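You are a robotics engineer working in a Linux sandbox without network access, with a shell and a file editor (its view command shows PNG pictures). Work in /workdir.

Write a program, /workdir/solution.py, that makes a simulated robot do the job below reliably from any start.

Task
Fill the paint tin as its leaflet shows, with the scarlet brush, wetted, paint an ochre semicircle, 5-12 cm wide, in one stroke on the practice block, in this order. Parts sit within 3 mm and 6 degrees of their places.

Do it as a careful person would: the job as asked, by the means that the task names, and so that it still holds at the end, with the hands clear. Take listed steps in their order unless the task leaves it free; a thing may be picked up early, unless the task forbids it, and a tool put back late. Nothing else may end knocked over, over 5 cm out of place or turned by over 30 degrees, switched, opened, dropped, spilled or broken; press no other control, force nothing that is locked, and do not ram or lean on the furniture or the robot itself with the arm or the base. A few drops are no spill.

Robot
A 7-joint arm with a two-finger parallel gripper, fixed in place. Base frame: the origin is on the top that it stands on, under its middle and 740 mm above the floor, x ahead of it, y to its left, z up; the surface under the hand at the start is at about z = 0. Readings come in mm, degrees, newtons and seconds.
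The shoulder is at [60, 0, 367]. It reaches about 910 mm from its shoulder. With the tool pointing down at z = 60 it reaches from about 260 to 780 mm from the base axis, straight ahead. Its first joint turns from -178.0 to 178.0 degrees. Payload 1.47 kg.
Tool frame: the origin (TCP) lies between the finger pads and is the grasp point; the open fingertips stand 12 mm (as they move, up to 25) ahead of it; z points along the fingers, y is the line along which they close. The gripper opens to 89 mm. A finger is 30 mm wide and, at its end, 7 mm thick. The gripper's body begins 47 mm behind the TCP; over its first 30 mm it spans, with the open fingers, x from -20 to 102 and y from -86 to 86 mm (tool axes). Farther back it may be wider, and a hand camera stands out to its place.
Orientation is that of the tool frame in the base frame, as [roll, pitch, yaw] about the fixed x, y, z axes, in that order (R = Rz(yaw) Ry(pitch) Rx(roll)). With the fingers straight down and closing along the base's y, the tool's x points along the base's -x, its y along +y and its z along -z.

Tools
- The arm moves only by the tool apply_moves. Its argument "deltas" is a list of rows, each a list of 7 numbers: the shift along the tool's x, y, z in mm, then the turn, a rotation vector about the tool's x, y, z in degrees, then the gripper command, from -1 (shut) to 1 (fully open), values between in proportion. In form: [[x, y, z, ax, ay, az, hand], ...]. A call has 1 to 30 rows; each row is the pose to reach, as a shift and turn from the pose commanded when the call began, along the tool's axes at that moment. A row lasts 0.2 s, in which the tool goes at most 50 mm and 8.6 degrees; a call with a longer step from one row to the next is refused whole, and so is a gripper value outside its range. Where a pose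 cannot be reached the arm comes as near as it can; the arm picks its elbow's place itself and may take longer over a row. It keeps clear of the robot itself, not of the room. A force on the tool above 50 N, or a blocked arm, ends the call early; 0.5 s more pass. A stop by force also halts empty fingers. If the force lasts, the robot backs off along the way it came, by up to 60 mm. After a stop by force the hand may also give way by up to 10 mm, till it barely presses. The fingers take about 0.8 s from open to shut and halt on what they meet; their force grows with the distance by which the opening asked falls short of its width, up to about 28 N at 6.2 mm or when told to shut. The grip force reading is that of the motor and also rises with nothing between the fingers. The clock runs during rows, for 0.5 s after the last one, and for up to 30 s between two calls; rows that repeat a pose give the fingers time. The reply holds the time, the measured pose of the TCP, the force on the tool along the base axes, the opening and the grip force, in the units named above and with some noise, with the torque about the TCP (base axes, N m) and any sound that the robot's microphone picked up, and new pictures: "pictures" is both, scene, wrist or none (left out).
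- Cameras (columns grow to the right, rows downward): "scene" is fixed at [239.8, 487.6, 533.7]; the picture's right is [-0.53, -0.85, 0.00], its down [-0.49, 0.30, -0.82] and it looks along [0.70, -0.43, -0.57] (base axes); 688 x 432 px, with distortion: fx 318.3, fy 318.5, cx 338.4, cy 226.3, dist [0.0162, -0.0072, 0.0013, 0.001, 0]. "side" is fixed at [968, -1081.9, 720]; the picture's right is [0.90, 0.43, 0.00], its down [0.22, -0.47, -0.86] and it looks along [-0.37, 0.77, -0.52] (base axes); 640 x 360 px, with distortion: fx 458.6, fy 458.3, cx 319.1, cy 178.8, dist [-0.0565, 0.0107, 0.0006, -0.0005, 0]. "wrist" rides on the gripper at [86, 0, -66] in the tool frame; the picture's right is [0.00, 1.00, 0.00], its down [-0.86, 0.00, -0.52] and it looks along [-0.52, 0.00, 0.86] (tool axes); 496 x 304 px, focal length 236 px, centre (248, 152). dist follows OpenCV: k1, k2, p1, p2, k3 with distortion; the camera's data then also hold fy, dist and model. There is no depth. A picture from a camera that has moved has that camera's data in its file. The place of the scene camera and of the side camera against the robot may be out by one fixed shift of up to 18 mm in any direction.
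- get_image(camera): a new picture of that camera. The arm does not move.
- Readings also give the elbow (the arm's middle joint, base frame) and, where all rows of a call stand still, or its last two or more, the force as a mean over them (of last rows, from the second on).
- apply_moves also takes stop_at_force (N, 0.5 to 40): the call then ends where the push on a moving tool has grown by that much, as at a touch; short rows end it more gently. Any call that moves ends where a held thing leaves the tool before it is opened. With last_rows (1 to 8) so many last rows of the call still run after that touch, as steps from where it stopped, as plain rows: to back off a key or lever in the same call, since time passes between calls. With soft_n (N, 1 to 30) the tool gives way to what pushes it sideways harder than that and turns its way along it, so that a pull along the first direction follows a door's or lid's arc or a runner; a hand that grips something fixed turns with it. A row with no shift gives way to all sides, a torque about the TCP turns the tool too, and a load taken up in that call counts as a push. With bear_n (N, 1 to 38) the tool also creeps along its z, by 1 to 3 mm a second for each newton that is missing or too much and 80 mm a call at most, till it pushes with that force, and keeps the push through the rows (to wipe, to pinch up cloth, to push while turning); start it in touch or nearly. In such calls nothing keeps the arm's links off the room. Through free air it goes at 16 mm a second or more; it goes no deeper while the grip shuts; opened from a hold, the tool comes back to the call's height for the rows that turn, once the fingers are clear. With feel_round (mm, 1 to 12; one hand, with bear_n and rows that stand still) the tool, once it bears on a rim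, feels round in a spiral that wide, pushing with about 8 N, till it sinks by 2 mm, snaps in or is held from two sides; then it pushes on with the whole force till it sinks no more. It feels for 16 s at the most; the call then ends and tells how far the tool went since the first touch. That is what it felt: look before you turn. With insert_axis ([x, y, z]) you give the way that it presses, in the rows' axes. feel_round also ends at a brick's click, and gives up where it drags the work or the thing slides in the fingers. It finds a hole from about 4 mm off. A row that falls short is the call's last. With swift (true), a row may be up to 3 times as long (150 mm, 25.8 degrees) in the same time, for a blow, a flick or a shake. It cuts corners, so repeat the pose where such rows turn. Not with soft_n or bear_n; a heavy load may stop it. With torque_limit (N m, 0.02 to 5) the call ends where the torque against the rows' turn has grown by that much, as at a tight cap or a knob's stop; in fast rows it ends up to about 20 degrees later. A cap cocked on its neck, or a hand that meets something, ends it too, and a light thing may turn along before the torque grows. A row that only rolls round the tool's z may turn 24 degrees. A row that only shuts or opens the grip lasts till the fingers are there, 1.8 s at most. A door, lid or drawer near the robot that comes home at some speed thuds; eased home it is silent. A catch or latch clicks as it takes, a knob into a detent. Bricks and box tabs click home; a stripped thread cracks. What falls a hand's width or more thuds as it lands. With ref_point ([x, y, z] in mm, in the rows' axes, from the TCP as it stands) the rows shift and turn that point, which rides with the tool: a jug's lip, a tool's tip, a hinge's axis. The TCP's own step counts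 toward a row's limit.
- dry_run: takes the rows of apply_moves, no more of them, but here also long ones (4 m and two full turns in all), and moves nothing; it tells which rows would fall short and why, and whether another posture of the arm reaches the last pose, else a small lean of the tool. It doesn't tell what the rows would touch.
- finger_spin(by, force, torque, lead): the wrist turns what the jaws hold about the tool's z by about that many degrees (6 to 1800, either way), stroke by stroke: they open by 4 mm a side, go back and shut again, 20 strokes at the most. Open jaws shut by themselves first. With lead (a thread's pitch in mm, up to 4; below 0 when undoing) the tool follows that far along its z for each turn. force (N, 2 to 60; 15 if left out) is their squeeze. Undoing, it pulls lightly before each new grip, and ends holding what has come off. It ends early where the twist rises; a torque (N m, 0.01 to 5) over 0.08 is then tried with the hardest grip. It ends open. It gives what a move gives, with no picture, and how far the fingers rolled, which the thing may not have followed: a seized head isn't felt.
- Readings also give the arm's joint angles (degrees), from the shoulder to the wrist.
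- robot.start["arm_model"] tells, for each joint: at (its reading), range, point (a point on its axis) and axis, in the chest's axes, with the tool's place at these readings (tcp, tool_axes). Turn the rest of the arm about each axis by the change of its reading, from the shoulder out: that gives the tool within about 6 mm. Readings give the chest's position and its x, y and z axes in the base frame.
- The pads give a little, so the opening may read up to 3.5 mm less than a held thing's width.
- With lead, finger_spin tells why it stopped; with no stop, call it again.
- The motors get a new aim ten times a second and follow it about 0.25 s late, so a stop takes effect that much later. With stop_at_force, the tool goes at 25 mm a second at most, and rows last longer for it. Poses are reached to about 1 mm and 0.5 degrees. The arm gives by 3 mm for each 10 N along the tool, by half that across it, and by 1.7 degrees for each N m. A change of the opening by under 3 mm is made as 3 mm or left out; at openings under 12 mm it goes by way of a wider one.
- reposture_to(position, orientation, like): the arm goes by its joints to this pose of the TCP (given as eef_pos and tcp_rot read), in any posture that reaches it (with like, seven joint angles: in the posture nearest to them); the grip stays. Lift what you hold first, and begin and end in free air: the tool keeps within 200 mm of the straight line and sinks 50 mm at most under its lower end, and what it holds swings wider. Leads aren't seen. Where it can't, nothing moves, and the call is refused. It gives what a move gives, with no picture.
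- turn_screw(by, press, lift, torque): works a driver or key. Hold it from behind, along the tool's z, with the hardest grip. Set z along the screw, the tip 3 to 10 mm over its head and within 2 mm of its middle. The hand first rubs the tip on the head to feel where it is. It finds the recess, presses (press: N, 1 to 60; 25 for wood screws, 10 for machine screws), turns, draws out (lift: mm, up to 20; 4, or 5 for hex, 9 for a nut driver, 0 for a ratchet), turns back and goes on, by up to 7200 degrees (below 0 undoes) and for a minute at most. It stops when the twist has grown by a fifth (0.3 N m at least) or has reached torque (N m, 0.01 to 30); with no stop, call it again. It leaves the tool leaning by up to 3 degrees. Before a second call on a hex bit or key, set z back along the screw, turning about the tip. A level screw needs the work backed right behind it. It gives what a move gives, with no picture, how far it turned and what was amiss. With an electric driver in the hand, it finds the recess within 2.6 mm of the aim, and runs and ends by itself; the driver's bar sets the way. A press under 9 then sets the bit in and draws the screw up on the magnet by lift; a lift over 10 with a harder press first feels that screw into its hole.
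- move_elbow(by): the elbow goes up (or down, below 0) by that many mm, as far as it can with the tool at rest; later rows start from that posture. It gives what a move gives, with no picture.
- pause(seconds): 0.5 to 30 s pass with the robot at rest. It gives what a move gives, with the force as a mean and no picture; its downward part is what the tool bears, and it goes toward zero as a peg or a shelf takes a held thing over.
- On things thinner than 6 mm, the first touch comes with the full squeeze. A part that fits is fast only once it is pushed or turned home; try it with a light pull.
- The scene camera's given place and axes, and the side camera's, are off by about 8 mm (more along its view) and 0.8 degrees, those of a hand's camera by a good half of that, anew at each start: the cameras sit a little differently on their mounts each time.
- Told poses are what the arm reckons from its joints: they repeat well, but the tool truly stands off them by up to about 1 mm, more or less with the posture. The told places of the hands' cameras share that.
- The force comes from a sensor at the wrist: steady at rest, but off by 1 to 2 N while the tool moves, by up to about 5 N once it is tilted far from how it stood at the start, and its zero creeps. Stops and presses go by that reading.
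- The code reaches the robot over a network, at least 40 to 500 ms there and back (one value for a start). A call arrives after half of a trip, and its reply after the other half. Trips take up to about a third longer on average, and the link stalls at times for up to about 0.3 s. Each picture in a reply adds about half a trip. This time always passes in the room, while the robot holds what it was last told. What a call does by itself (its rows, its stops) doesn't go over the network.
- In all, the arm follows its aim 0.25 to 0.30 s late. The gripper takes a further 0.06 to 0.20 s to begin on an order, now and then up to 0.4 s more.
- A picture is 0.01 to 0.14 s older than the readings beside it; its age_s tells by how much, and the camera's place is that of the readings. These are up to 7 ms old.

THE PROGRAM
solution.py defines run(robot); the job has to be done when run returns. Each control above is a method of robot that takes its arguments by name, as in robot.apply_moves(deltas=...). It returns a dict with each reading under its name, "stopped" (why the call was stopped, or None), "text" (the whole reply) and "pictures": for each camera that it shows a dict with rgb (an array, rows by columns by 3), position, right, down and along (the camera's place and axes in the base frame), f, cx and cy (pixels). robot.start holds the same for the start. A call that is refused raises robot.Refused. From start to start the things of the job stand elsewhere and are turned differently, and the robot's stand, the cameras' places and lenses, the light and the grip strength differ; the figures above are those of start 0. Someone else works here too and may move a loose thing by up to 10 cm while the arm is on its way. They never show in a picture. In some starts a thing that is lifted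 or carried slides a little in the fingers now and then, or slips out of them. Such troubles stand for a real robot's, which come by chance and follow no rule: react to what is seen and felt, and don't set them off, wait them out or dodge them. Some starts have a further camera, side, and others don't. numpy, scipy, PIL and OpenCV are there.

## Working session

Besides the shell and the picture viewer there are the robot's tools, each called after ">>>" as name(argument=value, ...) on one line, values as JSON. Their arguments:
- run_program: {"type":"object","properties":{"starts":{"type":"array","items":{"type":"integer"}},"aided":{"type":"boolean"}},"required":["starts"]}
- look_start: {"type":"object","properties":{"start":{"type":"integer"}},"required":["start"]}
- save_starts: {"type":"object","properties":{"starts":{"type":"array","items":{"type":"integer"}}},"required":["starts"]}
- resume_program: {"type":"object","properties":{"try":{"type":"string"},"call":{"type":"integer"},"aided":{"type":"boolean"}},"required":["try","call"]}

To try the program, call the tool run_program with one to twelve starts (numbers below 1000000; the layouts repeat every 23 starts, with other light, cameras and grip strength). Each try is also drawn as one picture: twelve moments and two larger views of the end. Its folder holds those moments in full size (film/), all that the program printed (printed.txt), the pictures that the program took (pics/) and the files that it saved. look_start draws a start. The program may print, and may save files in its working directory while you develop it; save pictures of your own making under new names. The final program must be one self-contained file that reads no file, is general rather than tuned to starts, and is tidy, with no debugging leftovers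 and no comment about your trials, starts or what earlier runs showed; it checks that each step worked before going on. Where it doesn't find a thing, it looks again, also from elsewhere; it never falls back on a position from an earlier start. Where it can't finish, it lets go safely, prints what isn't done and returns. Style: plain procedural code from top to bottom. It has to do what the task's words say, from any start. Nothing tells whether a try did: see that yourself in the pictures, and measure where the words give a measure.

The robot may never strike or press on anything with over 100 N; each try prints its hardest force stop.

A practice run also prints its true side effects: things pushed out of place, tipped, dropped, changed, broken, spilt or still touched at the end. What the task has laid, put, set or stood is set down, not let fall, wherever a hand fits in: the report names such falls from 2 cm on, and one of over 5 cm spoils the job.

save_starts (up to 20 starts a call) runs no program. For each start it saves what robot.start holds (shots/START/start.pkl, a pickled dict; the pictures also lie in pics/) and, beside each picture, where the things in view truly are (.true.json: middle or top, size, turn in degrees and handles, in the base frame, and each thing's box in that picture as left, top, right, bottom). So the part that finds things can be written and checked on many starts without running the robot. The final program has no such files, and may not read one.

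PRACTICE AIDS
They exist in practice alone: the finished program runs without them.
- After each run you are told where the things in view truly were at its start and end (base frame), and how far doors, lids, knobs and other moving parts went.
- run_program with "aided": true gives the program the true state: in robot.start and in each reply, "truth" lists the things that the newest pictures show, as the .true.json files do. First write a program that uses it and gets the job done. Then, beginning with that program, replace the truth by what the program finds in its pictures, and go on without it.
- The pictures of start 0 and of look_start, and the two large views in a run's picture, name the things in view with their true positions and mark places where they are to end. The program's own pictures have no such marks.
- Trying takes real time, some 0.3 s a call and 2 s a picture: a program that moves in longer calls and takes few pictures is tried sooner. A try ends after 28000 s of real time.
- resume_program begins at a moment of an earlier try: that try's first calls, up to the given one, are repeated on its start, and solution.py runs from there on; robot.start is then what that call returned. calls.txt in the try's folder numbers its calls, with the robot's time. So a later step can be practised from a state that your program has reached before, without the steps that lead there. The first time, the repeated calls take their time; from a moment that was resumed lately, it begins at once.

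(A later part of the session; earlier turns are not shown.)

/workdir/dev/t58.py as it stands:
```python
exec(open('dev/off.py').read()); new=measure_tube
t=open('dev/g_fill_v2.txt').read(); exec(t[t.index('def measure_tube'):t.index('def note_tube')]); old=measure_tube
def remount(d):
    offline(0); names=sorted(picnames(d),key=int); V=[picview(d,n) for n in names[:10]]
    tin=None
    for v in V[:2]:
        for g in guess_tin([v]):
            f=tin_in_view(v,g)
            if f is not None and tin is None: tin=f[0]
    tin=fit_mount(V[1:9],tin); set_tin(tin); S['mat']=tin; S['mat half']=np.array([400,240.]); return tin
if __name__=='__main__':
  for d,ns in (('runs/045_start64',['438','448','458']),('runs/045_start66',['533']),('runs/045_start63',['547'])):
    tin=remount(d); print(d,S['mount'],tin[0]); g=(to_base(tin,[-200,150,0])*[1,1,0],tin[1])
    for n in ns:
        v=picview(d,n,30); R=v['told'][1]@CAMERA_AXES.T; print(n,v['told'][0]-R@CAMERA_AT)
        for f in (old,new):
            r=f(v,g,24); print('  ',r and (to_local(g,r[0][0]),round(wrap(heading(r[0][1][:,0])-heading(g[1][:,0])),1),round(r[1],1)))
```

View /workdir/v/a.png

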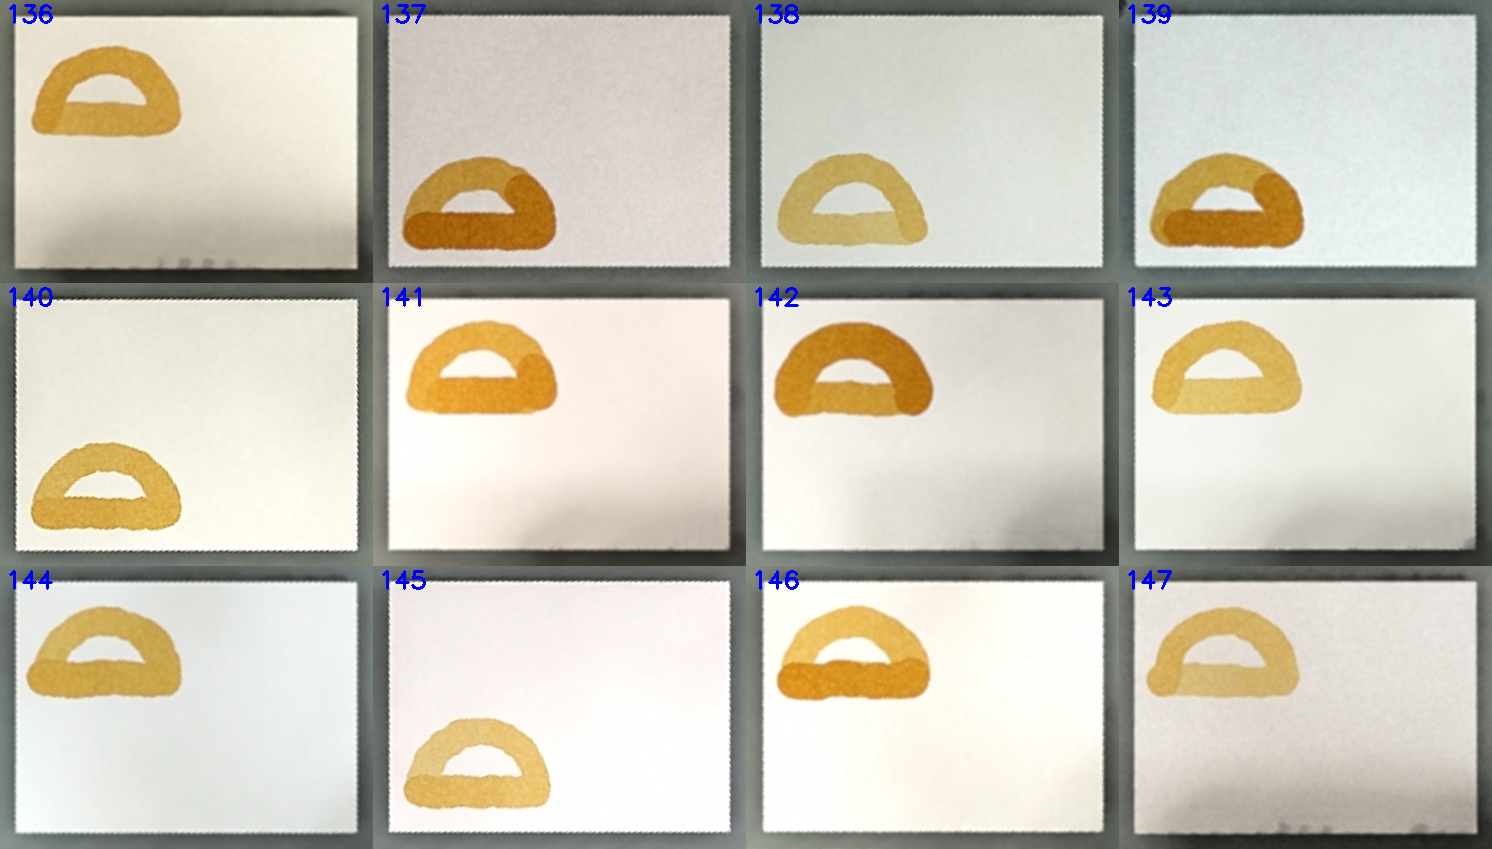

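View /workdir/v/c.png

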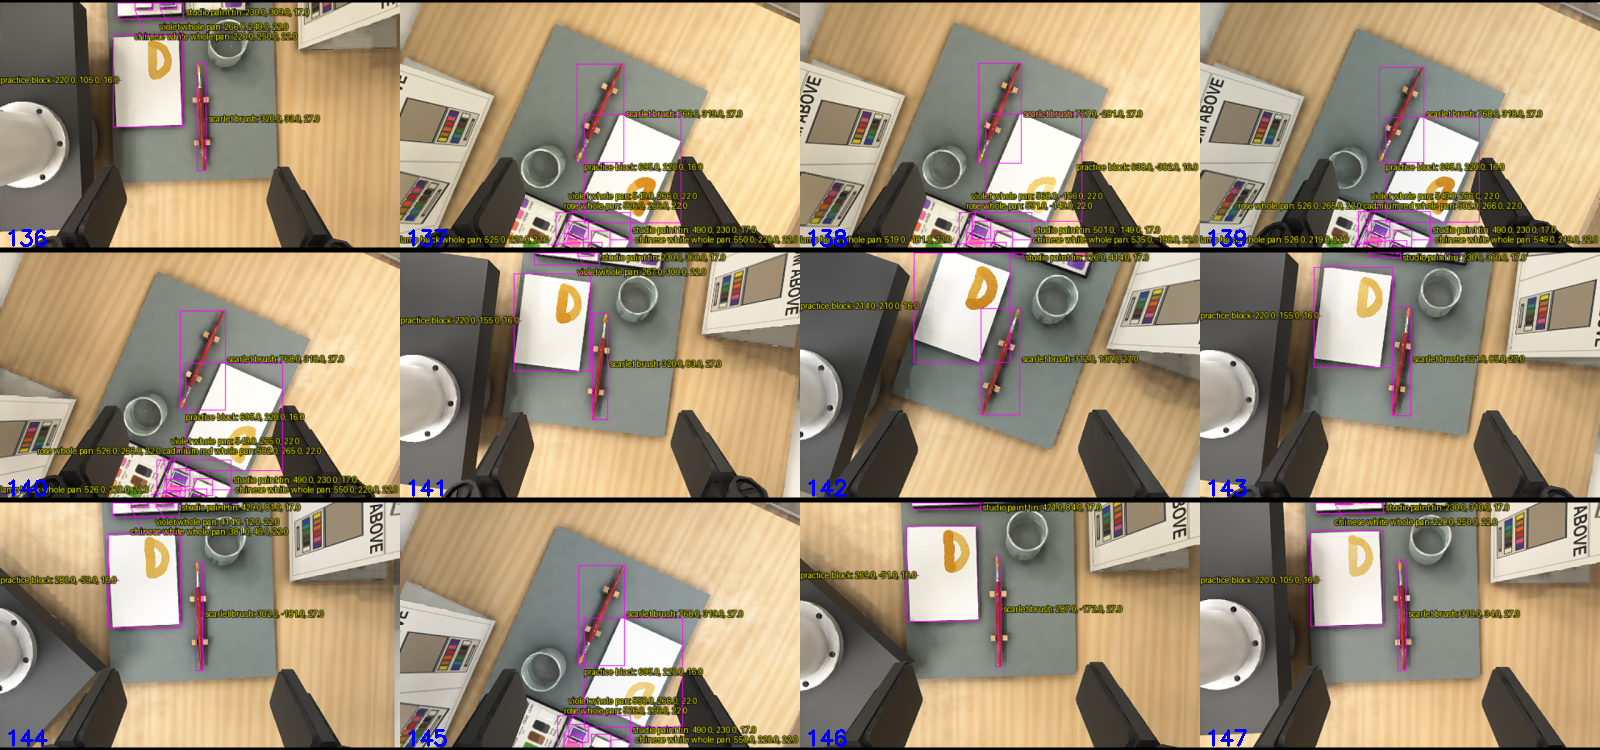

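```bash
cd /workdir && cmp solution.py dev/sol_v8.py && wc -l solution.py
```

```text
2277 solution.py
```

>>> run_program(starts=[148,149,150,151,152,153,154,155,156,157,158])

```text
start 148: the program ran to its end; ended at 1081 s after 512 calls; force stops 0; side effects: none; picture: runs/086_start148/film.png
truly, at the start (base frame, mm): studio paint tin middle [469.0, 195.0, 17.0], turned -136.0 degrees; lemon yellow whole pan middle [662.0, 419.0, 18.0], turned -168.0 degrees; yellow ochre whole pan middle [511.0, 460.0, 6.0], turned -31.0 degrees; orange whole pan middle [644.0, 164.0, 18.0], turned -49.0 degrees; cadmium red whole pan middle [718.0, 300.0, 18.0], turned -71.0 degrees; rose whole pan middle [550.0, 397.0, 15.0], turned 32.0 degrees; violet whole pan middle [398.0, 261.0, 12.0], turned 72.0 degrees; cobalt blue whole pan middle [805.0, 321.0, 18.0], turned -1.0 degrees; turquoise whole pan middle [555.0, 297.0, 18.0], turned 31.0 degrees; sap green whole pan middle [712.0, 456.0, 18.0], turned -3.0 degrees; burnt umber whole pan middle [575.0, 339.0, 18.0], turned -90.0 degrees; lamp black whole pan middle [509.0, 327.0, 18.0], turned -25.0 degrees; chinese white whole pan middle [731.0, 145.0, 18.0], turned -174.0 degrees; travel brush tube middle [718.0, 225.0, 24.0], turned -136.0 degrees; scarlet brush middle [332.0, -60.0, 27.0], turned 44.0 degrees; practice block middle [314.0, 61.0, 16.0], turned -136.0 degrees
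truly, at the end (base frame, mm): studio paint tin middle [470.0, 194.0, 17.0], turned -136.0 degrees; lemon yellow whole pan middle [538.0, 209.0, 22.0], turned -136.0 degrees; yellow ochre whole pan middle [521.0, 193.0, 22.0], turned -136.0 degrees; orange whole pan middle [503.0, 176.0, 22.0], turned -136.0 degrees; cadmium red whole pan middle [486.0, 160.0, 22.0], turned 44.0 degrees; rose whole pan middle [470.0, 144.0, 22.0], turned -136.0 degrees; violet whole pan middle [453.0, 127.0, 22.0], turned 44.0 degrees; cobalt blue whole pan middle [506.0, 243.0, 22.0], turned 43.0 degrees; turquoise whole pan middle [489.0, 226.0, 22.0], turned 44.0 degrees; sap green whole pan middle [472.0, 210.0, 22.0], turned 44.0 degrees; burnt umber whole pan middle [454.0, 193.0, 22.0], turned 44.0 degrees; lamp black whole pan middle [437.0, 176.0, 22.0], turned -136.0 degrees; chinese white whole pan middle [421.0, 160.0, 22.0], turned 44.0 degrees; travel brush tube middle [437.0, 227.0, 21.0], turned -136.0 degrees; scarlet brush middle [332.0, -59.0, 27.0], turned -44.0 degrees; practice block middle [314.0, 61.0, 16.0], turned -136.0 degrees
The tin is filled and the semicircle is painted.

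start 149: the program ran to its end; ended at 1011 s after 556 calls; force stops 0; side effects: none; picture: runs/086_start149/film.png
truly, at the start (base frame, mm): studio paint tin middle [417.0, 92.0, 17.0], turned -135.0 degrees; lemon yellow whole pan middle [700.0, 358.0, 18.0], turned -97.0 degrees; yellow ochre whole pan middle [581.0, 257.0, 18.0], turned -102.0 degrees; orange whole pan middle [629.0, 47.0, 18.0], turned 128.0 degrees; cadmium red whole pan middle [770.0, 216.0, 18.0], turned 165.0 degrees; rose whole pan middle [475.0, 283.0, 12.0], turned 43.0 degrees; violet whole pan middle [229.0, 120.0, 6.0], turned -113.0 degrees; cobalt blue whole pan middle [716.0, 202.0, 18.0], turned -3.0 degrees; turquoise whole pan middle [676.0, 310.0, 18.0], turned -144.0 degrees; sap green whole pan middle [484.0, 417.0, 6.0], turned -18.0 degrees; burnt umber whole pan middle [413.0, 373.0, 6.0], turned -114.0 degrees; lamp black whole pan middle [665.0, 404.0, 18.0], turned -69.0 degrees; chinese white whole pan middle [629.0, 138.0, 18.0], turned -40.0 degrees; travel brush tube middle [665.0, 127.0, 24.0], turned -135.0 degrees; scarlet brush middle [286.0, -166.0, 27.0], turned 45.0 degrees; practice block middle [265.0, -46.0, 16.0], turned -135.0 degrees
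truly, at the end (base frame, mm): studio paint tin middle [420.0, 89.0, 17.0], turned -133.0 degrees; lemon yellow whole pan middle [487.0, 108.0, 22.0], turned 47.0 degrees; yellow ochre whole pan middle [471.0, 91.0, 22.0], turned -133.0 degrees; orange whole pan middle [455.0, 73.0, 22.0], turned -133.0 degrees; cadmium red whole pan middle [438.0, 56.0, 22.0], turned -133.0 degrees; rose whole pan middle [421.0, 39.0, 22.0], turned 46.0 degrees; violet whole pan middle [405.0, 21.0, 22.0], turned 47.0 degrees; cobalt blue whole pan middle [454.0, 139.0, 22.0], turned 47.0 degrees; turquoise whole pan middle [437.0, 122.0, 22.0], turned -133.0 degrees; sap green whole pan middle [421.0, 104.0, 22.0], turned 47.0 degrees; burnt umber whole pan middle [404.0, 87.0, 22.0], turned 46.0 degrees; lamp black whole pan middle [388.0, 70.0, 22.0], turned -133.0 degrees; chinese white whole pan middle [371.0, 53.0, 22.0], turned 47.0 degrees; travel brush tube middle [387.0, 121.0, 21.0], turned -133.0 degrees; scarlet brush middle [286.0, -165.0, 27.0], turned 47.0 degrees; practice block middle [265.0, -46.0, 16.0], turned -135.0 degrees
Trying again: the arm stopped on its way (the held thing left the tool; the commanded pose is now the measured one)
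Trying again: the thing slipped out of the fingers
Trying again: the pan did not show as it was
The tin is filled and the semicircle is painted.

start 150: the program ran to its end; ended at 868 s after 420 calls; force stops 0; side effects: none; picture: runs/086_start150/film.png
truly, at the start (base frame, mm): studio paint tin middle [509.0, -184.0, 17.0], turned -45.0 degrees; lemon yellow whole pan middle [315.0, -36.0, 18.0], turned 124.0 degrees; yellow ochre whole pan middle [392.0, -32.0, 18.0], turned 62.0 degrees; orange whole pan middle [423.0, 23.0, 18.0], turned 138.0 degrees; cadmium red whole pan middle [450.0, 148.0, 18.0], turned -131.0 degrees; rose whole pan middle [296.0, 51.0, 18.0], turned 26.0 degrees; violet whole pan middle [306.0, -133.0, 10.0], turned -95.0 degrees; cobalt blue whole pan middle [320.0, 136.0, 18.0], turned -96.0 degrees; turquoise whole pan middle [231.0, 35.0, 18.0], turned 149.0 degrees; sap green whole pan middle [190.0, -201.0, 6.0], turned -172.0 degrees; burnt umber whole pan middle [191.0, -137.0, 6.0], turned -119.0 degrees; lamp black whole pan middle [239.0, -167.0, 6.0], turned 177.0 degrees; chinese white whole pan middle [563.0, 51.0, 18.0], turned 113.0 degrees; travel brush tube middle [474.0, 64.0, 24.0], turned -45.0 degrees; scarlet brush middle [767.0, -315.0, 27.0], turned 135.0 degrees; practice block middle [647.0, -336.0, 16.0], turned -45.0 degrees
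truly, at the end (base frame, mm): studio paint tin middle [509.0, -184.0, 17.0], turned -45.0 degrees; lemon yellow whole pan middle [492.0, -117.0, 22.0], turned 135.0 degrees; yellow ochre whole pan middle [509.0, -133.0, 22.0], turned 135.0 degrees; orange whole pan middle [526.0, -151.0, 22.0], turned 135.0 degrees; cadmium red whole pan middle [542.0, -167.0, 22.0], turned 135.0 degrees; rose whole pan middle [560.0, -184.0, 22.0], turned -45.0 degrees; violet whole pan middle [577.0, -201.0, 22.0], turned -45.0 degrees; cobalt blue whole pan middle [459.0, -149.0, 22.0], turned -45.0 degrees; turquoise whole pan middle [477.0, -166.0, 22.0], turned -45.0 degrees; sap green whole pan middle [493.0, -183.0, 22.0], turned -45.0 degrees; burnt umber whole pan middle [510.0, -200.0, 22.0], turned 135.0 degrees; lamp black whole pan middle [527.0, -217.0, 22.0], turned 135.0 degrees; chinese white whole pan middle [544.0, -234.0, 22.0], turned 135.0 degrees; travel brush tube middle [476.0, -217.0, 21.0], turned -45.0 degrees; scarlet brush middle [768.0, -318.0, 27.0], turned 136.0 degrees; practice block middle [647.0, -336.0, 16.0], turned -45.0 degrees
The tin is filled and the semicircle is painted.

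start 151: the program ran to its end; ended at 2204 s after 1156 calls; force stops 0; side effects: none; picture: runs/086_start151/film.png
truly, at the start (base frame, mm): studio paint tin middle [230.0, 360.0, 17.0], turned -90.0 degrees; lemon yellow whole pan middle [252.0, 695.0, 18.0], turned 169.0 degrees; yellow ochre whole pan middle [132.0, 610.0, 12.0], turned -139.0 degrees; orange whole pan middle [431.0, 549.0, 18.0], turned -162.0 degrees; cadmium red whole pan middle [463.0, 608.0, 18.0], turned -114.0 degrees; rose whole pan middle [161.0, 505.0, 18.0], turned 41.0 degrees; violet whole pan middle [238.0, 580.0, 18.0], turned 78.0 degrees; cobalt blue whole pan middle [435.0, 657.0, 18.0], turned 22.0 degrees; turquoise whole pan middle [208.0, 723.0, 18.0], turned 32.0 degrees; sap green whole pan middle [160.0, 704.0, 18.0], turned -124.0 degrees; burnt umber whole pan middle [181.0, 652.0, 18.0], turned 158.0 degrees; lamp black whole pan middle [227.0, 645.0, 18.0], turned -23.0 degrees; chinese white whole pan middle [415.0, 488.0, 18.0], turned 149.0 degrees; travel brush tube middle [380.0, 560.0, 24.0], turned -90.0 degrees; scarlet brush middle [320.0, 85.0, 27.0], turned 90.0 degrees; practice block middle [220.0, 155.0, 16.0], turned -90.0 degrees
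truly, at the end (base frame, mm): studio paint tin middle [228.0, 358.0, 17.0], turned -90.0 degrees; lemon yellow whole pan middle [264.0, 417.0, 22.0], turned 90.0 degrees; yellow ochre whole pan middle [264.0, 393.0, 22.0], turned 90.0 degrees; orange whole pan middle [264.0, 369.0, 22.0], turned 90.0 degrees; cadmium red whole pan middle [264.0, 345.0, 22.0], turned 90.0 degrees; rose whole pan middle [263.0, 321.0, 22.0], turned -90.0 degrees; violet whole pan middle [263.0, 298.0, 22.0], turned -90.0 degrees; cobalt blue whole pan middle [218.0, 417.0, 22.0], turned 90.0 degrees; turquoise whole pan middle [218.0, 393.0, 22.0], turned 90.0 degrees; sap green whole pan middle [218.0, 369.0, 22.0], turned -90.0 degrees; burnt umber whole pan middle [218.0, 346.0, 22.0], turned -90.0 degrees; lamp black whole pan middle [218.0, 322.0, 22.0], turned -91.0 degrees; chinese white whole pan middle [218.0, 298.0, 22.0], turned 90.0 degrees; travel brush tube middle [182.0, 359.0, 20.0], turned -90.0 degrees; scarlet brush middle [319.0, 84.0, 27.0], turned 92.0 degrees; practice block middle [220.0, 155.0, 16.0], turned -90.0 degrees
Trying again: the arm stopped on its way (the held thing left the tool; the commanded pose is now the measured one)
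Trying again: the arm stopped on its way (the held thing left the tool; the commanded pose is now the measured one)
Trying again: a pan was not found
Trying again: a pan was not found
The tin is filled and the semicircle is painted.

start 152: the program ran to its end; ended at 580 s after 267 calls; force stops 0; side effects: tin rose is still touched; picture: runs/086_start152/film.png
truly, at the start (base frame, mm): studio paint tin middle [230.0, 410.0, 17.0], turned -90.0 degrees; lemon yellow whole pan middle [259.0, 586.0, 18.0], turned -14.0 degrees; yellow ochre whole pan middle [174.0, 787.0, 18.0], turned 66.0 degrees; orange whole pan middle [482.0, 433.0, 10.0], turned 6.0 degrees; cadmium red whole pan middle [355.0, 697.0, 18.0], turned 29.0 degrees; rose whole pan middle [132.0, 606.0, 10.0], turned -7.0 degrees; violet whole pan middle [177.0, 678.0, 18.0], turned 28.0 degrees; cobalt blue whole pan middle [262.0, 777.0, 18.0], turned -131.0 degrees; turquoise whole pan middle [251.0, 672.0, 18.0], turned 18.0 degrees; sap green whole pan middle [90.0, 344.0, 6.0], turned 46.0 degrees; burnt umber whole pan middle [192.0, 585.0, 18.0], turned 73.0 degrees; lamp black whole pan middle [99.0, 727.0, 6.0], turned 50.0 degrees; chinese white whole pan middle [312.0, 530.0, 18.0], turned 42.0 degrees; travel brush tube middle [380.0, 610.0, 24.0], turned -90.0 degrees; scarlet brush middle [320.0, 135.0, 27.0], turned 90.0 degrees; practice block middle [220.0, 205.0, 16.0], turned -90.0 degrees
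truly, at the end (base frame, mm): studio paint tin middle [230.0, 410.0, 17.0], turned -90.0 degrees; lemon yellow whole pan middle [266.0, 470.0, 22.0], turned -90.0 degrees; yellow ochre whole pan middle [266.0, 446.0, 22.0], turned 90.0 degrees; orange whole pan middle [266.0, 423.0, 22.0], turned 90.0 degrees; cadmium red whole pan middle [266.0, 399.0, 22.0], turned -90.0 degrees; rose whole pan middle [132.0, 606.0, 207.0], turned 68.0 degrees; violet whole pan middle [177.0, 678.0, 18.0], turned 28.0 degrees; cobalt blue whole pan middle [262.0, 777.0, 18.0], turned -131.0 degrees; turquoise whole pan middle [251.0, 672.0, 18.0], turned 18.0 degrees; sap green whole pan middle [90.0, 344.0, 6.0], turned 46.0 degrees; burnt umber whole pan middle [192.0, 585.0, 18.0], turned 73.0 degrees; lamp black whole pan middle [99.0, 727.0, 6.0], turned 50.0 degrees; chinese white whole pan middle [312.0, 530.0, 18.0], turned 42.0 degrees; travel brush tube middle [380.0, 610.0, 24.0], turned -90.0 degrees; scarlet brush middle [320.0, 135.0, 27.0], turned 90.0 degrees; practice block middle [220.0, 205.0, 16.0], turned -90.0 degrees
Trying again: no free way
While backing off: no free way
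While backing off: no free way
While backing off: no free way
While backing off: no free way
While backing off: no free way
While backing off: no free way
While backing off: no free way
While backing off: no free way
While backing off: no free way
While backing off: no free way
While backing off: no free way
While backing off: no free way
While backing off: no free way
While backing off: no free way
While backing off: no free way
While backing off: no free way
Not done: the rose pan, the violet pan, the cobalt blue pan, the turquoise pan, the sap green pan, the burnt umber pan, the lamp black pan, the chinese white pan, the tube, the semicircle, putting the brush back
While backing off: no free way

start 153: the program ran to its end; ended at 975 s after 481 calls; force stops 0; side effects: none; picture: runs/086_start153/film.png
truly, at the start (base frame, mm): studio paint tin middle [241.0, 354.0, 17.0], turned -89.0 degrees; lemon yellow whole pan middle [259.0, 739.0, 18.0], turned 170.0 degrees; yellow ochre whole pan middle [254.0, 499.0, 18.0], turned 24.0 degrees; orange whole pan middle [339.0, 518.0, 18.0], turned 148.0 degrees; cadmium red whole pan middle [342.0, 737.0, 18.0], turned -51.0 degrees; rose whole pan middle [219.0, 699.0, 18.0], turned 163.0 degrees; violet whole pan middle [148.0, 592.0, 14.0], turned -96.0 degrees; cobalt blue whole pan middle [279.0, 654.0, 18.0], turned 89.0 degrees; turquoise whole pan middle [46.0, 587.0, 6.0], turned -63.0 degrees; sap green whole pan middle [145.0, 440.0, 13.0], turned -75.0 degrees; burnt umber whole pan middle [81.0, 255.0, 6.0], turned -100.0 degrees; lamp black whole pan middle [172.0, 495.0, 18.0], turned 90.0 degrees; chinese white whole pan middle [421.0, 559.0, 18.0], turned -174.0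 degrees; travel brush tube middle [389.0, 556.0, 24.0], turned -89.0 degrees; scarlet brush middle [335.0, 80.0, 27.0], turned 91.0 degrees; practice block middle [234.0, 149.0, 16.0], turned -89.0 degrees
truly, at the end (base frame, mm): studio paint tin middle [241.0, 354.0, 17.0], turned -89.0 degrees; lemon yellow whole pan middle [276.0, 413.0, 22.0], turned 91.0 degrees; yellow ochre whole pan middle [276.0, 391.0, 22.0], turned 91.0 degrees; orange whole pan middle [277.0, 366.0, 22.0], turned 91.0 degrees; cadmium red whole pan middle [277.0, 343.0, 22.0], turned 91.0 degrees; rose whole pan middle [277.0, 319.0, 22.0], turned -89.0 degrees; violet whole pan middle [278.0, 295.0, 22.0], turned 91.0 degrees; cobalt blue whole pan middle [230.0, 413.0, 22.0], turned 90.0 degrees; turquoise whole pan middle [230.0, 390.0, 22.0], turned -89.0 degrees; sap green whole pan middle [231.0, 365.0, 22.0], turned 91.0 degrees; burnt umber whole pan middle [231.0, 341.0, 22.0], turned 91.0 degrees; lamp black whole pan middle [231.0, 318.0, 22.0], turned -89.0 degrees; chinese white whole pan middle [232.0, 294.0, 22.0], turned 91.0 degrees; travel brush tube middle [196.0, 354.0, 21.0], turned -89.0 degrees; scarlet brush middle [334.0, 80.0, 27.0], turned 91.0 degrees; practice block middle [234.0, 149.0, 16.0], turned -89.0 degrees
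The tin is filled and the semicircle is painted.

start 154: the program ran to its end; ended at 984 s after 482 calls; force stops 0; side effects: none; picture: runs/086_start154/film.png
truly, at the start (base frame, mm): studio paint tin middle [230.0, 310.0, 17.0], turned -90.0 degrees; lemon yellow whole pan middle [256.0, 654.0, 18.0], turned 124.0 degrees; yellow ochre whole pan middle [117.0, 274.0, 6.0], turned 175.0 degrees; orange whole pan middle [454.0, 400.0, 18.0], turned 172.0 degrees; cadmium red whole pan middle [412.0, 589.0, 18.0], turned 127.0 degrees; rose whole pan middle [203.0, 460.0, 18.0], turned -7.0 degrees; violet whole pan middle [48.0, 567.0, 6.0], turned -6.0 degrees; cobalt blue whole pan middle [264.0, 421.0, 18.0], turned 97.0 degrees; turquoise whole pan middle [251.0, 610.0, 18.0], turned -96.0 degrees; sap green whole pan middle [197.0, 659.0, 18.0], turned 137.0 degrees; burnt umber whole pan middle [158.0, 504.0, 18.0], turned -78.0 degrees; lamp black whole pan middle [96.0, 585.0, 6.0], turned 129.0 degrees; chinese white whole pan middle [446.0, 498.0, 18.0], turned -20.0 degrees; travel brush tube middle [380.0, 510.0, 24.0], turned -90.0 degrees; scarlet brush middle [320.0, 35.0, 27.0], turned 90.0 degrees; practice block middle [220.0, 105.0, 16.0], turned -90.0 degrees
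truly, at the end (base frame, mm): studio paint tin middle [230.0, 309.0, 17.0], turned -90.0 degrees; lemon yellow whole pan middle [267.0, 368.0, 22.0], turned 91.0 degrees; yellow ochre whole pan middle [267.0, 345.0, 22.0], turned -90.0 degrees; orange whole pan middle [267.0, 321.0, 22.0], turned 90.0 degrees; cadmium red whole pan middle [267.0, 297.0, 22.0], turned -90.0 degrees; rose whole pan middle [267.0, 273.0, 22.0], turned -90.0 degrees; violet whole pan middle [267.0, 250.0, 22.0], turned -90.0 degrees; cobalt blue whole pan middle [221.0, 368.0, 22.0], turned -90.0 degrees; turquoise whole pan middle [221.0, 345.0, 22.0], turned -89.0 degrees; sap green whole pan middle [220.0, 321.0, 22.0], turned 90.0 degrees; burnt umber whole pan middle [221.0, 297.0, 22.0], turned 90.0 degrees; lamp black whole pan middle [221.0, 274.0, 22.0], turned 90.0 degrees; chinese white whole pan middle [221.0, 249.0, 22.0], turned 90.0 degrees; travel brush tube middle [184.0, 310.0, 20.0], turned -90.0 degrees; scarlet brush middle [321.0, 34.0, 27.0], turned 90.0 degrees; practice block middle [220.0, 105.0, 16.0], turned -90.0 degrees
The tin is filled and the semicircle is painted.

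start 155: the program ran to its end; ended at 949 s after 457 calls; force stops 0; side effects: none; picture: runs/086_start155/film.png
truly, at the start (base frame, mm): studio paint tin middle [509.0, -184.0, 17.0], turned -45.0 degrees; lemon yellow whole pan middle [415.0, -227.0, 6.0], turned 38.0 degrees; yellow ochre whole pan middle [341.0, -147.0, 14.0], turned -83.0 degrees; orange whole pan middle [555.0, 91.0, 18.0], turned -176.0 degrees; cadmium red whole pan middle [397.0, 31.0, 18.0], turned 126.0 degrees; rose whole pan middle [366.0, -57.0, 18.0], turned -82.0 degrees; violet whole pan middle [286.0, -24.0, 18.0], turned 152.0 degrees; cobalt blue whole pan middle [453.0, 168.0, 18.0], turned 57.0 degrees; turquoise whole pan middle [236.0, -140.0, 6.0], turned 132.0 degrees; sap green whole pan middle [493.0, -352.0, 6.0], turned -107.0 degrees; burnt umber whole pan middle [218.0, -206.0, 6.0], turned 137.0 degrees; lamp black whole pan middle [288.0, 47.0, 18.0], turned 88.0 degrees; chinese white whole pan middle [513.0, 130.0, 18.0], turned -176.0 degrees; travel brush tube middle [474.0, 64.0, 24.0], turned -45.0 degrees; scarlet brush middle [767.0, -315.0, 27.0], turned 135.0 degrees; practice block middle [647.0, -336.0, 16.0], turned -45.0 degrees
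truly, at the end (base frame, mm): studio paint tin middle [509.0, -183.0, 17.0], turned -45.0 degrees; lemon yellow whole pan middle [492.0, -116.0, 22.0], turned 135.0 degrees; yellow ochre whole pan middle [509.0, -132.0, 22.0], turned -45.0 degrees; orange whole pan middle [526.0, -149.0, 22.0], turned -45.0 degrees; cadmium red whole pan middle [542.0, -166.0, 22.0], turned -46.0 degrees; rose whole pan middle [560.0, -183.0, 22.0], turned -45.0 degrees; violet whole pan middle [577.0, -200.0, 22.0], turned 135.0 degrees; cobalt blue whole pan middle [460.0, -148.0, 22.0], turned 135.0 degrees; turquoise whole pan middle [476.0, -164.0, 22.0], turned -45.0 degrees; sap green whole pan middle [494.0, -182.0, 22.0], turned -45.0 degrees; burnt umber whole pan middle [511.0, -199.0, 22.0], turned 135.0 degrees; lamp black whole pan middle [527.0, -215.0, 22.0], turned 135.0 degrees; chinese white whole pan middle [545.0, -232.0, 22.0], turned 135.0 degrees; travel brush tube middle [477.0, -216.0, 21.0], turned -45.0 degrees; scarlet brush middle [767.0, -313.0, 27.0], turned 135.0 degrees; practice block middle [647.0, -336.0, 16.0], turned -45.0 degrees
Trying again: the fingers did not shut on the thing
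The tin is filled and the semicircle is painted.

start 156: the program ran to its end; ended at 967 s after 461 calls; force stops 0; side effects: none; picture: runs/086_start156/film.png
truly, at the start (base frame, mm): studio paint tin middle [505.0, 238.0, 17.0], turned 0.0 degrees; lemon yellow whole pan middle [273.0, 193.0, 18.0], turned 37.0 degrees; yellow ochre whole pan middle [137.0, 220.0, 18.0], turned -92.0 degrees; orange whole pan middle [385.0, 371.0, 18.0], turned 55.0 degrees; cadmium red whole pan middle [136.0, 275.0, 18.0], turned 65.0 degrees; rose whole pan middle [402.0, 134.0, 10.0], turned 65.0 degrees; violet whole pan middle [336.0, 213.0, 18.0], turned -174.0 degrees; cobalt blue whole pan middle [110.0, 341.0, 18.0], turned -176.0 degrees; turquoise whole pan middle [352.0, -43.0, 6.0], turned -135.0 degrees; sap green whole pan middle [671.0, 99.0, 6.0], turned 16.0 degrees; burnt umber whole pan middle [461.0, 127.0, 6.0], turned -23.0 degrees; lamp black whole pan middle [211.0, 155.0, 18.0], turned 84.0 degrees; chinese white whole pan middle [329.0, 351.0, 18.0], turned -114.0 degrees; travel brush tube middle [305.0, 388.0, 24.0], turned 0.0 degrees; scarlet brush middle [780.0, 327.0, 27.0], turned 180.0 degrees; practice block middle [710.0, 227.0, 16.0], turned 0.0 degrees
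truly, at the end (base frame, mm): studio paint tin middle [505.0, 238.0, 17.0], turned 0.0 degrees; lemon yellow whole pan middle [446.0, 275.0, 22.0], turned -180.0 degrees; yellow ochre whole pan middle [469.0, 275.0, 22.0], turned 0.0 degrees; orange whole pan middle [492.0, 274.0, 22.0], turned 180.0 degrees; cadmium red whole pan middle [517.0, 274.0, 22.0], turned 0.0 degrees; rose whole pan middle [540.0, 274.0, 22.0], turned 180.0 degrees; violet whole pan middle [564.0, 274.0, 22.0], turned 180.0 degrees; cobalt blue whole pan middle [446.0, 229.0, 22.0], turned 0.0 degrees; turquoise whole pan middle [469.0, 228.0, 22.0], turned 0.0 degrees; sap green whole pan middle [493.0, 228.0, 22.0], turned 180.0 degrees; burnt umber whole pan middle [516.0, 228.0, 22.0], turned 180.0 degrees; lamp black whole pan middle [540.0, 228.0, 22.0], turned 180.0 degrees; chinese white whole pan middle [564.0, 228.0, 22.0], turned 179.0 degrees; travel brush tube middle [505.0, 192.0, 20.0], turned 0.0 degrees; scarlet brush middle [783.0, 328.0, 27.0], turned 180.0 degrees; practice block middle [710.0, 227.0, 16.0], turned 0.0 degrees
The tin is filled and the semicircle is painted.

start 157: the program ran to its end; ended at 954 s after 462 calls; force stops 0; side effects: none; picture: runs/086_start157/film.png
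truly, at the start (base frame, mm): studio paint tin middle [237.0, 349.0, 17.0], turned -92.0 degrees; lemon yellow whole pan middle [224.0, 501.0, 18.0], turned 78.0 degrees; yellow ochre whole pan middle [177.0, 716.0, 18.0], turned 31.0 degrees; orange whole pan middle [447.0, 267.0, 18.0], turned -155.0 degrees; cadmium red whole pan middle [393.0, 667.0, 18.0], turned 90.0 degrees; rose whole pan middle [66.0, 592.0, 6.0], turned 170.0 degrees; violet whole pan middle [89.0, 504.0, 6.0], turned -96.0 degrees; cobalt blue whole pan middle [345.0, 690.0, 18.0], turned -10.0 degrees; turquoise whole pan middle [157.0, 612.0, 15.0], turned 68.0 degrees; sap green whole pan middle [208.0, 660.0, 18.0], turned 59.0 degrees; burnt umber whole pan middle [235.0, 601.0, 18.0], turned -37.0 degrees; lamp black whole pan middle [196.0, 551.0, 18.0], turned 60.0 degrees; chinese white whole pan middle [345.0, 471.0, 18.0], turned 10.0 degrees; travel brush tube middle [395.0, 543.0, 24.0], turned -92.0 degrees; scarlet brush middle [316.0, 71.0, 27.0], turned 88.0 degrees; practice block middle [219.0, 145.0, 16.0], turned -92.0 degrees
truly, at the end (base frame, mm): studio paint tin middle [237.0, 350.0, 17.0], turned -92.0 degrees; lemon yellow whole pan middle [275.0, 407.0, 22.0], turned 87.0 degrees; yellow ochre whole pan middle [274.0, 384.0, 22.0], turned -93.0 degrees; orange whole pan middle [273.0, 360.0, 22.0], turned 87.0 degrees; cadmium red whole pan middle [272.0, 336.0, 22.0], turned -92.0 degrees; rose whole pan middle [272.0, 313.0, 22.0], turned 88.0 degrees; violet whole pan middle [271.0, 288.0, 22.0], turned 88.0 degrees; cobalt blue whole pan middle [230.0, 410.0, 22.0], turned -92.0 degrees; turquoise whole pan middle [229.0, 386.0, 22.0], turned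 -92.0 degrees; sap green whole pan middle [227.0, 362.0, 22.0], turned 88.0 degrees; burnt umber whole pan middle [227.0, 338.0, 22.0], turned 88.0 degrees; lamp black whole pan middle [226.0, 315.0, 22.0], turned -92.0 degrees; chinese white whole pan middle [224.0, 291.0, 22.0], turned -92.0 degrees; travel brush tube middle [191.0, 351.0, 21.0], turned -92.0 degrees; scarlet brush middle [316.0, 72.0, 27.0], turned 86.0 degrees; practice block middle [219.0, 145.0, 16.0], turned -92.0 degrees
Trying again: the tube does not show in the groove
The tin is filled and the semicircle is painted.

start 158: the program ran to its end; ended at 1072 s after 545 calls; force stops 0; side effects: none; picture: runs/086_start158/film.png
truly, at the start (base frame, mm): studio paint tin middle [453.0, 127.0, 17.0], turned -135.0 degrees; lemon yellow whole pan middle [577.0, 305.0, 18.0], turned 44.0 degrees; yellow ochre whole pan middle [592.0, 403.0, 12.0], turned -132.0 degrees; orange whole pan middle [755.0, 132.0, 18.0], turned 37.0 degrees; cadmium red whole pan middle [779.0, 312.0, 18.0], turned 168.0 degrees; rose whole pan middle [717.0, 355.0, 18.0], turned 166.0 degrees; violet whole pan middle [269.0, 139.0, 6.0], turned -167.0 degrees; cobalt blue whole pan middle [616.0, 240.0, 18.0], turned 19.0 degrees; turquoise whole pan middle [634.0, 351.0, 18.0], turned 91.0 degrees; sap green whole pan middle [653.0, 456.0, 14.0], turned -133.0 degrees; burnt umber whole pan middle [323.0, 139.0, 10.0], turned 135.0 degrees; lamp black whole pan middle [389.0, 214.0, 10.0], turned -75.0 degrees; chinese white whole pan middle [637.0, -34.0, 13.0], turned 101.0 degrees; travel brush tube middle [700.0, 162.0, 24.0], turned -135.0 degrees; scarlet brush middle [322.0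, -131.0, 27.0], turned 45.0 degrees; practice block middle [301.0, -11.0, 16.0], turned -135.0 degrees
truly, at the end (base frame, mm): studio paint tin middle [452.0, 127.0, 17.0], turned -135.0 degrees; lemon yellow whole pan middle [519.0, 143.0, 22.0], turned 45.0 degrees; yellow ochre whole pan middle [503.0, 127.0, 22.0], turned 45.0 degrees; orange whole pan middle [486.0, 110.0, 22.0], turned 45.0 degrees; cadmium red whole pan middle [469.0, 93.0, 22.0], turned -135.0 degrees; rose whole pan middle [452.0, 76.0, 22.0], turned -135.0 degrees; violet whole pan middle [435.0, 59.0, 22.0], turned 45.0 degrees; cobalt blue whole pan middle [488.0, 176.0, 22.0], turned 45.0 degrees; turquoise whole pan middle [470.0, 160.0, 22.0], turned 45.0 degrees; sap green whole pan middle [453.0, 143.0, 22.0], turned -135.0 degrees; burnt umber whole pan middle [437.0, 125.0, 22.0], turned -135.0 degrees; lamp black whole pan middle [419.0, 109.0, 22.0], turned -135.0 degrees; chinese white whole pan middle [403.0, 92.0, 22.0], turned 46.0 degrees; travel brush tube middle [420.0, 159.0, 20.0], turned -135.0 degrees; scarlet brush middle [321.0, -130.0, 27.0], turned 90.0 degrees; practice block middle [301.0, -11.0, 16.0], turned -135.0 degrees
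The tin is filled and the semicircle is painted.
```

```bash
cd /workdir && python3 dev/review.py 086 2>&1 | tail -15; tail -12 runs/086_start152/calls.txt | cut -c1-260; ls runs/086_start152
```

```text
148 figures (w x h mm): [(76.5, 47.5)] rgb [164. 139.  74.]
149 figures (w x h mm): [(77.0, 48.0)] rgb [166. 106.  27.]
150 figures (w x h mm): [(77.0, 46.0)] rgb [247. 183.  68.]
151 figures (w x h mm): [(76.5, 48.0)] rgb [204. 146.  48.]
152 not done
153 figures (w x h mm): [(77.5, 48.5)] rgb [216. 152.  49.]
154 figures (w x h mm): [(75.0, 47.0)] rgb [209. 163.  66.]
155 figures (w x h mm): [(73.5, 44.5)] rgb [171. 174. 122.]
156 figures (w x h mm): [(74.5, 45.0)] rgb [232. 198. 118.]
157 figures (w x h mm): [(75.0, 47.5)] rgb [195. 127.  42.]
158 figures (w x h mm): [(79.0, 47.5)] rgb [216. 158.  55.]
256 554.2 s pause
257 556.6 s pause
258 559.0 s pause
259 561.2 s pause
260 563.5 s pause
261 565.8 s pause
262 568.0 s pause
263 570.2 s pause
264 572.4 s pause
265 574.7 s pause
266 576.9 s pause
267 580.0 s apply_moves
calls.txt
film
film.png
pics
printed.txt
solution.py
```

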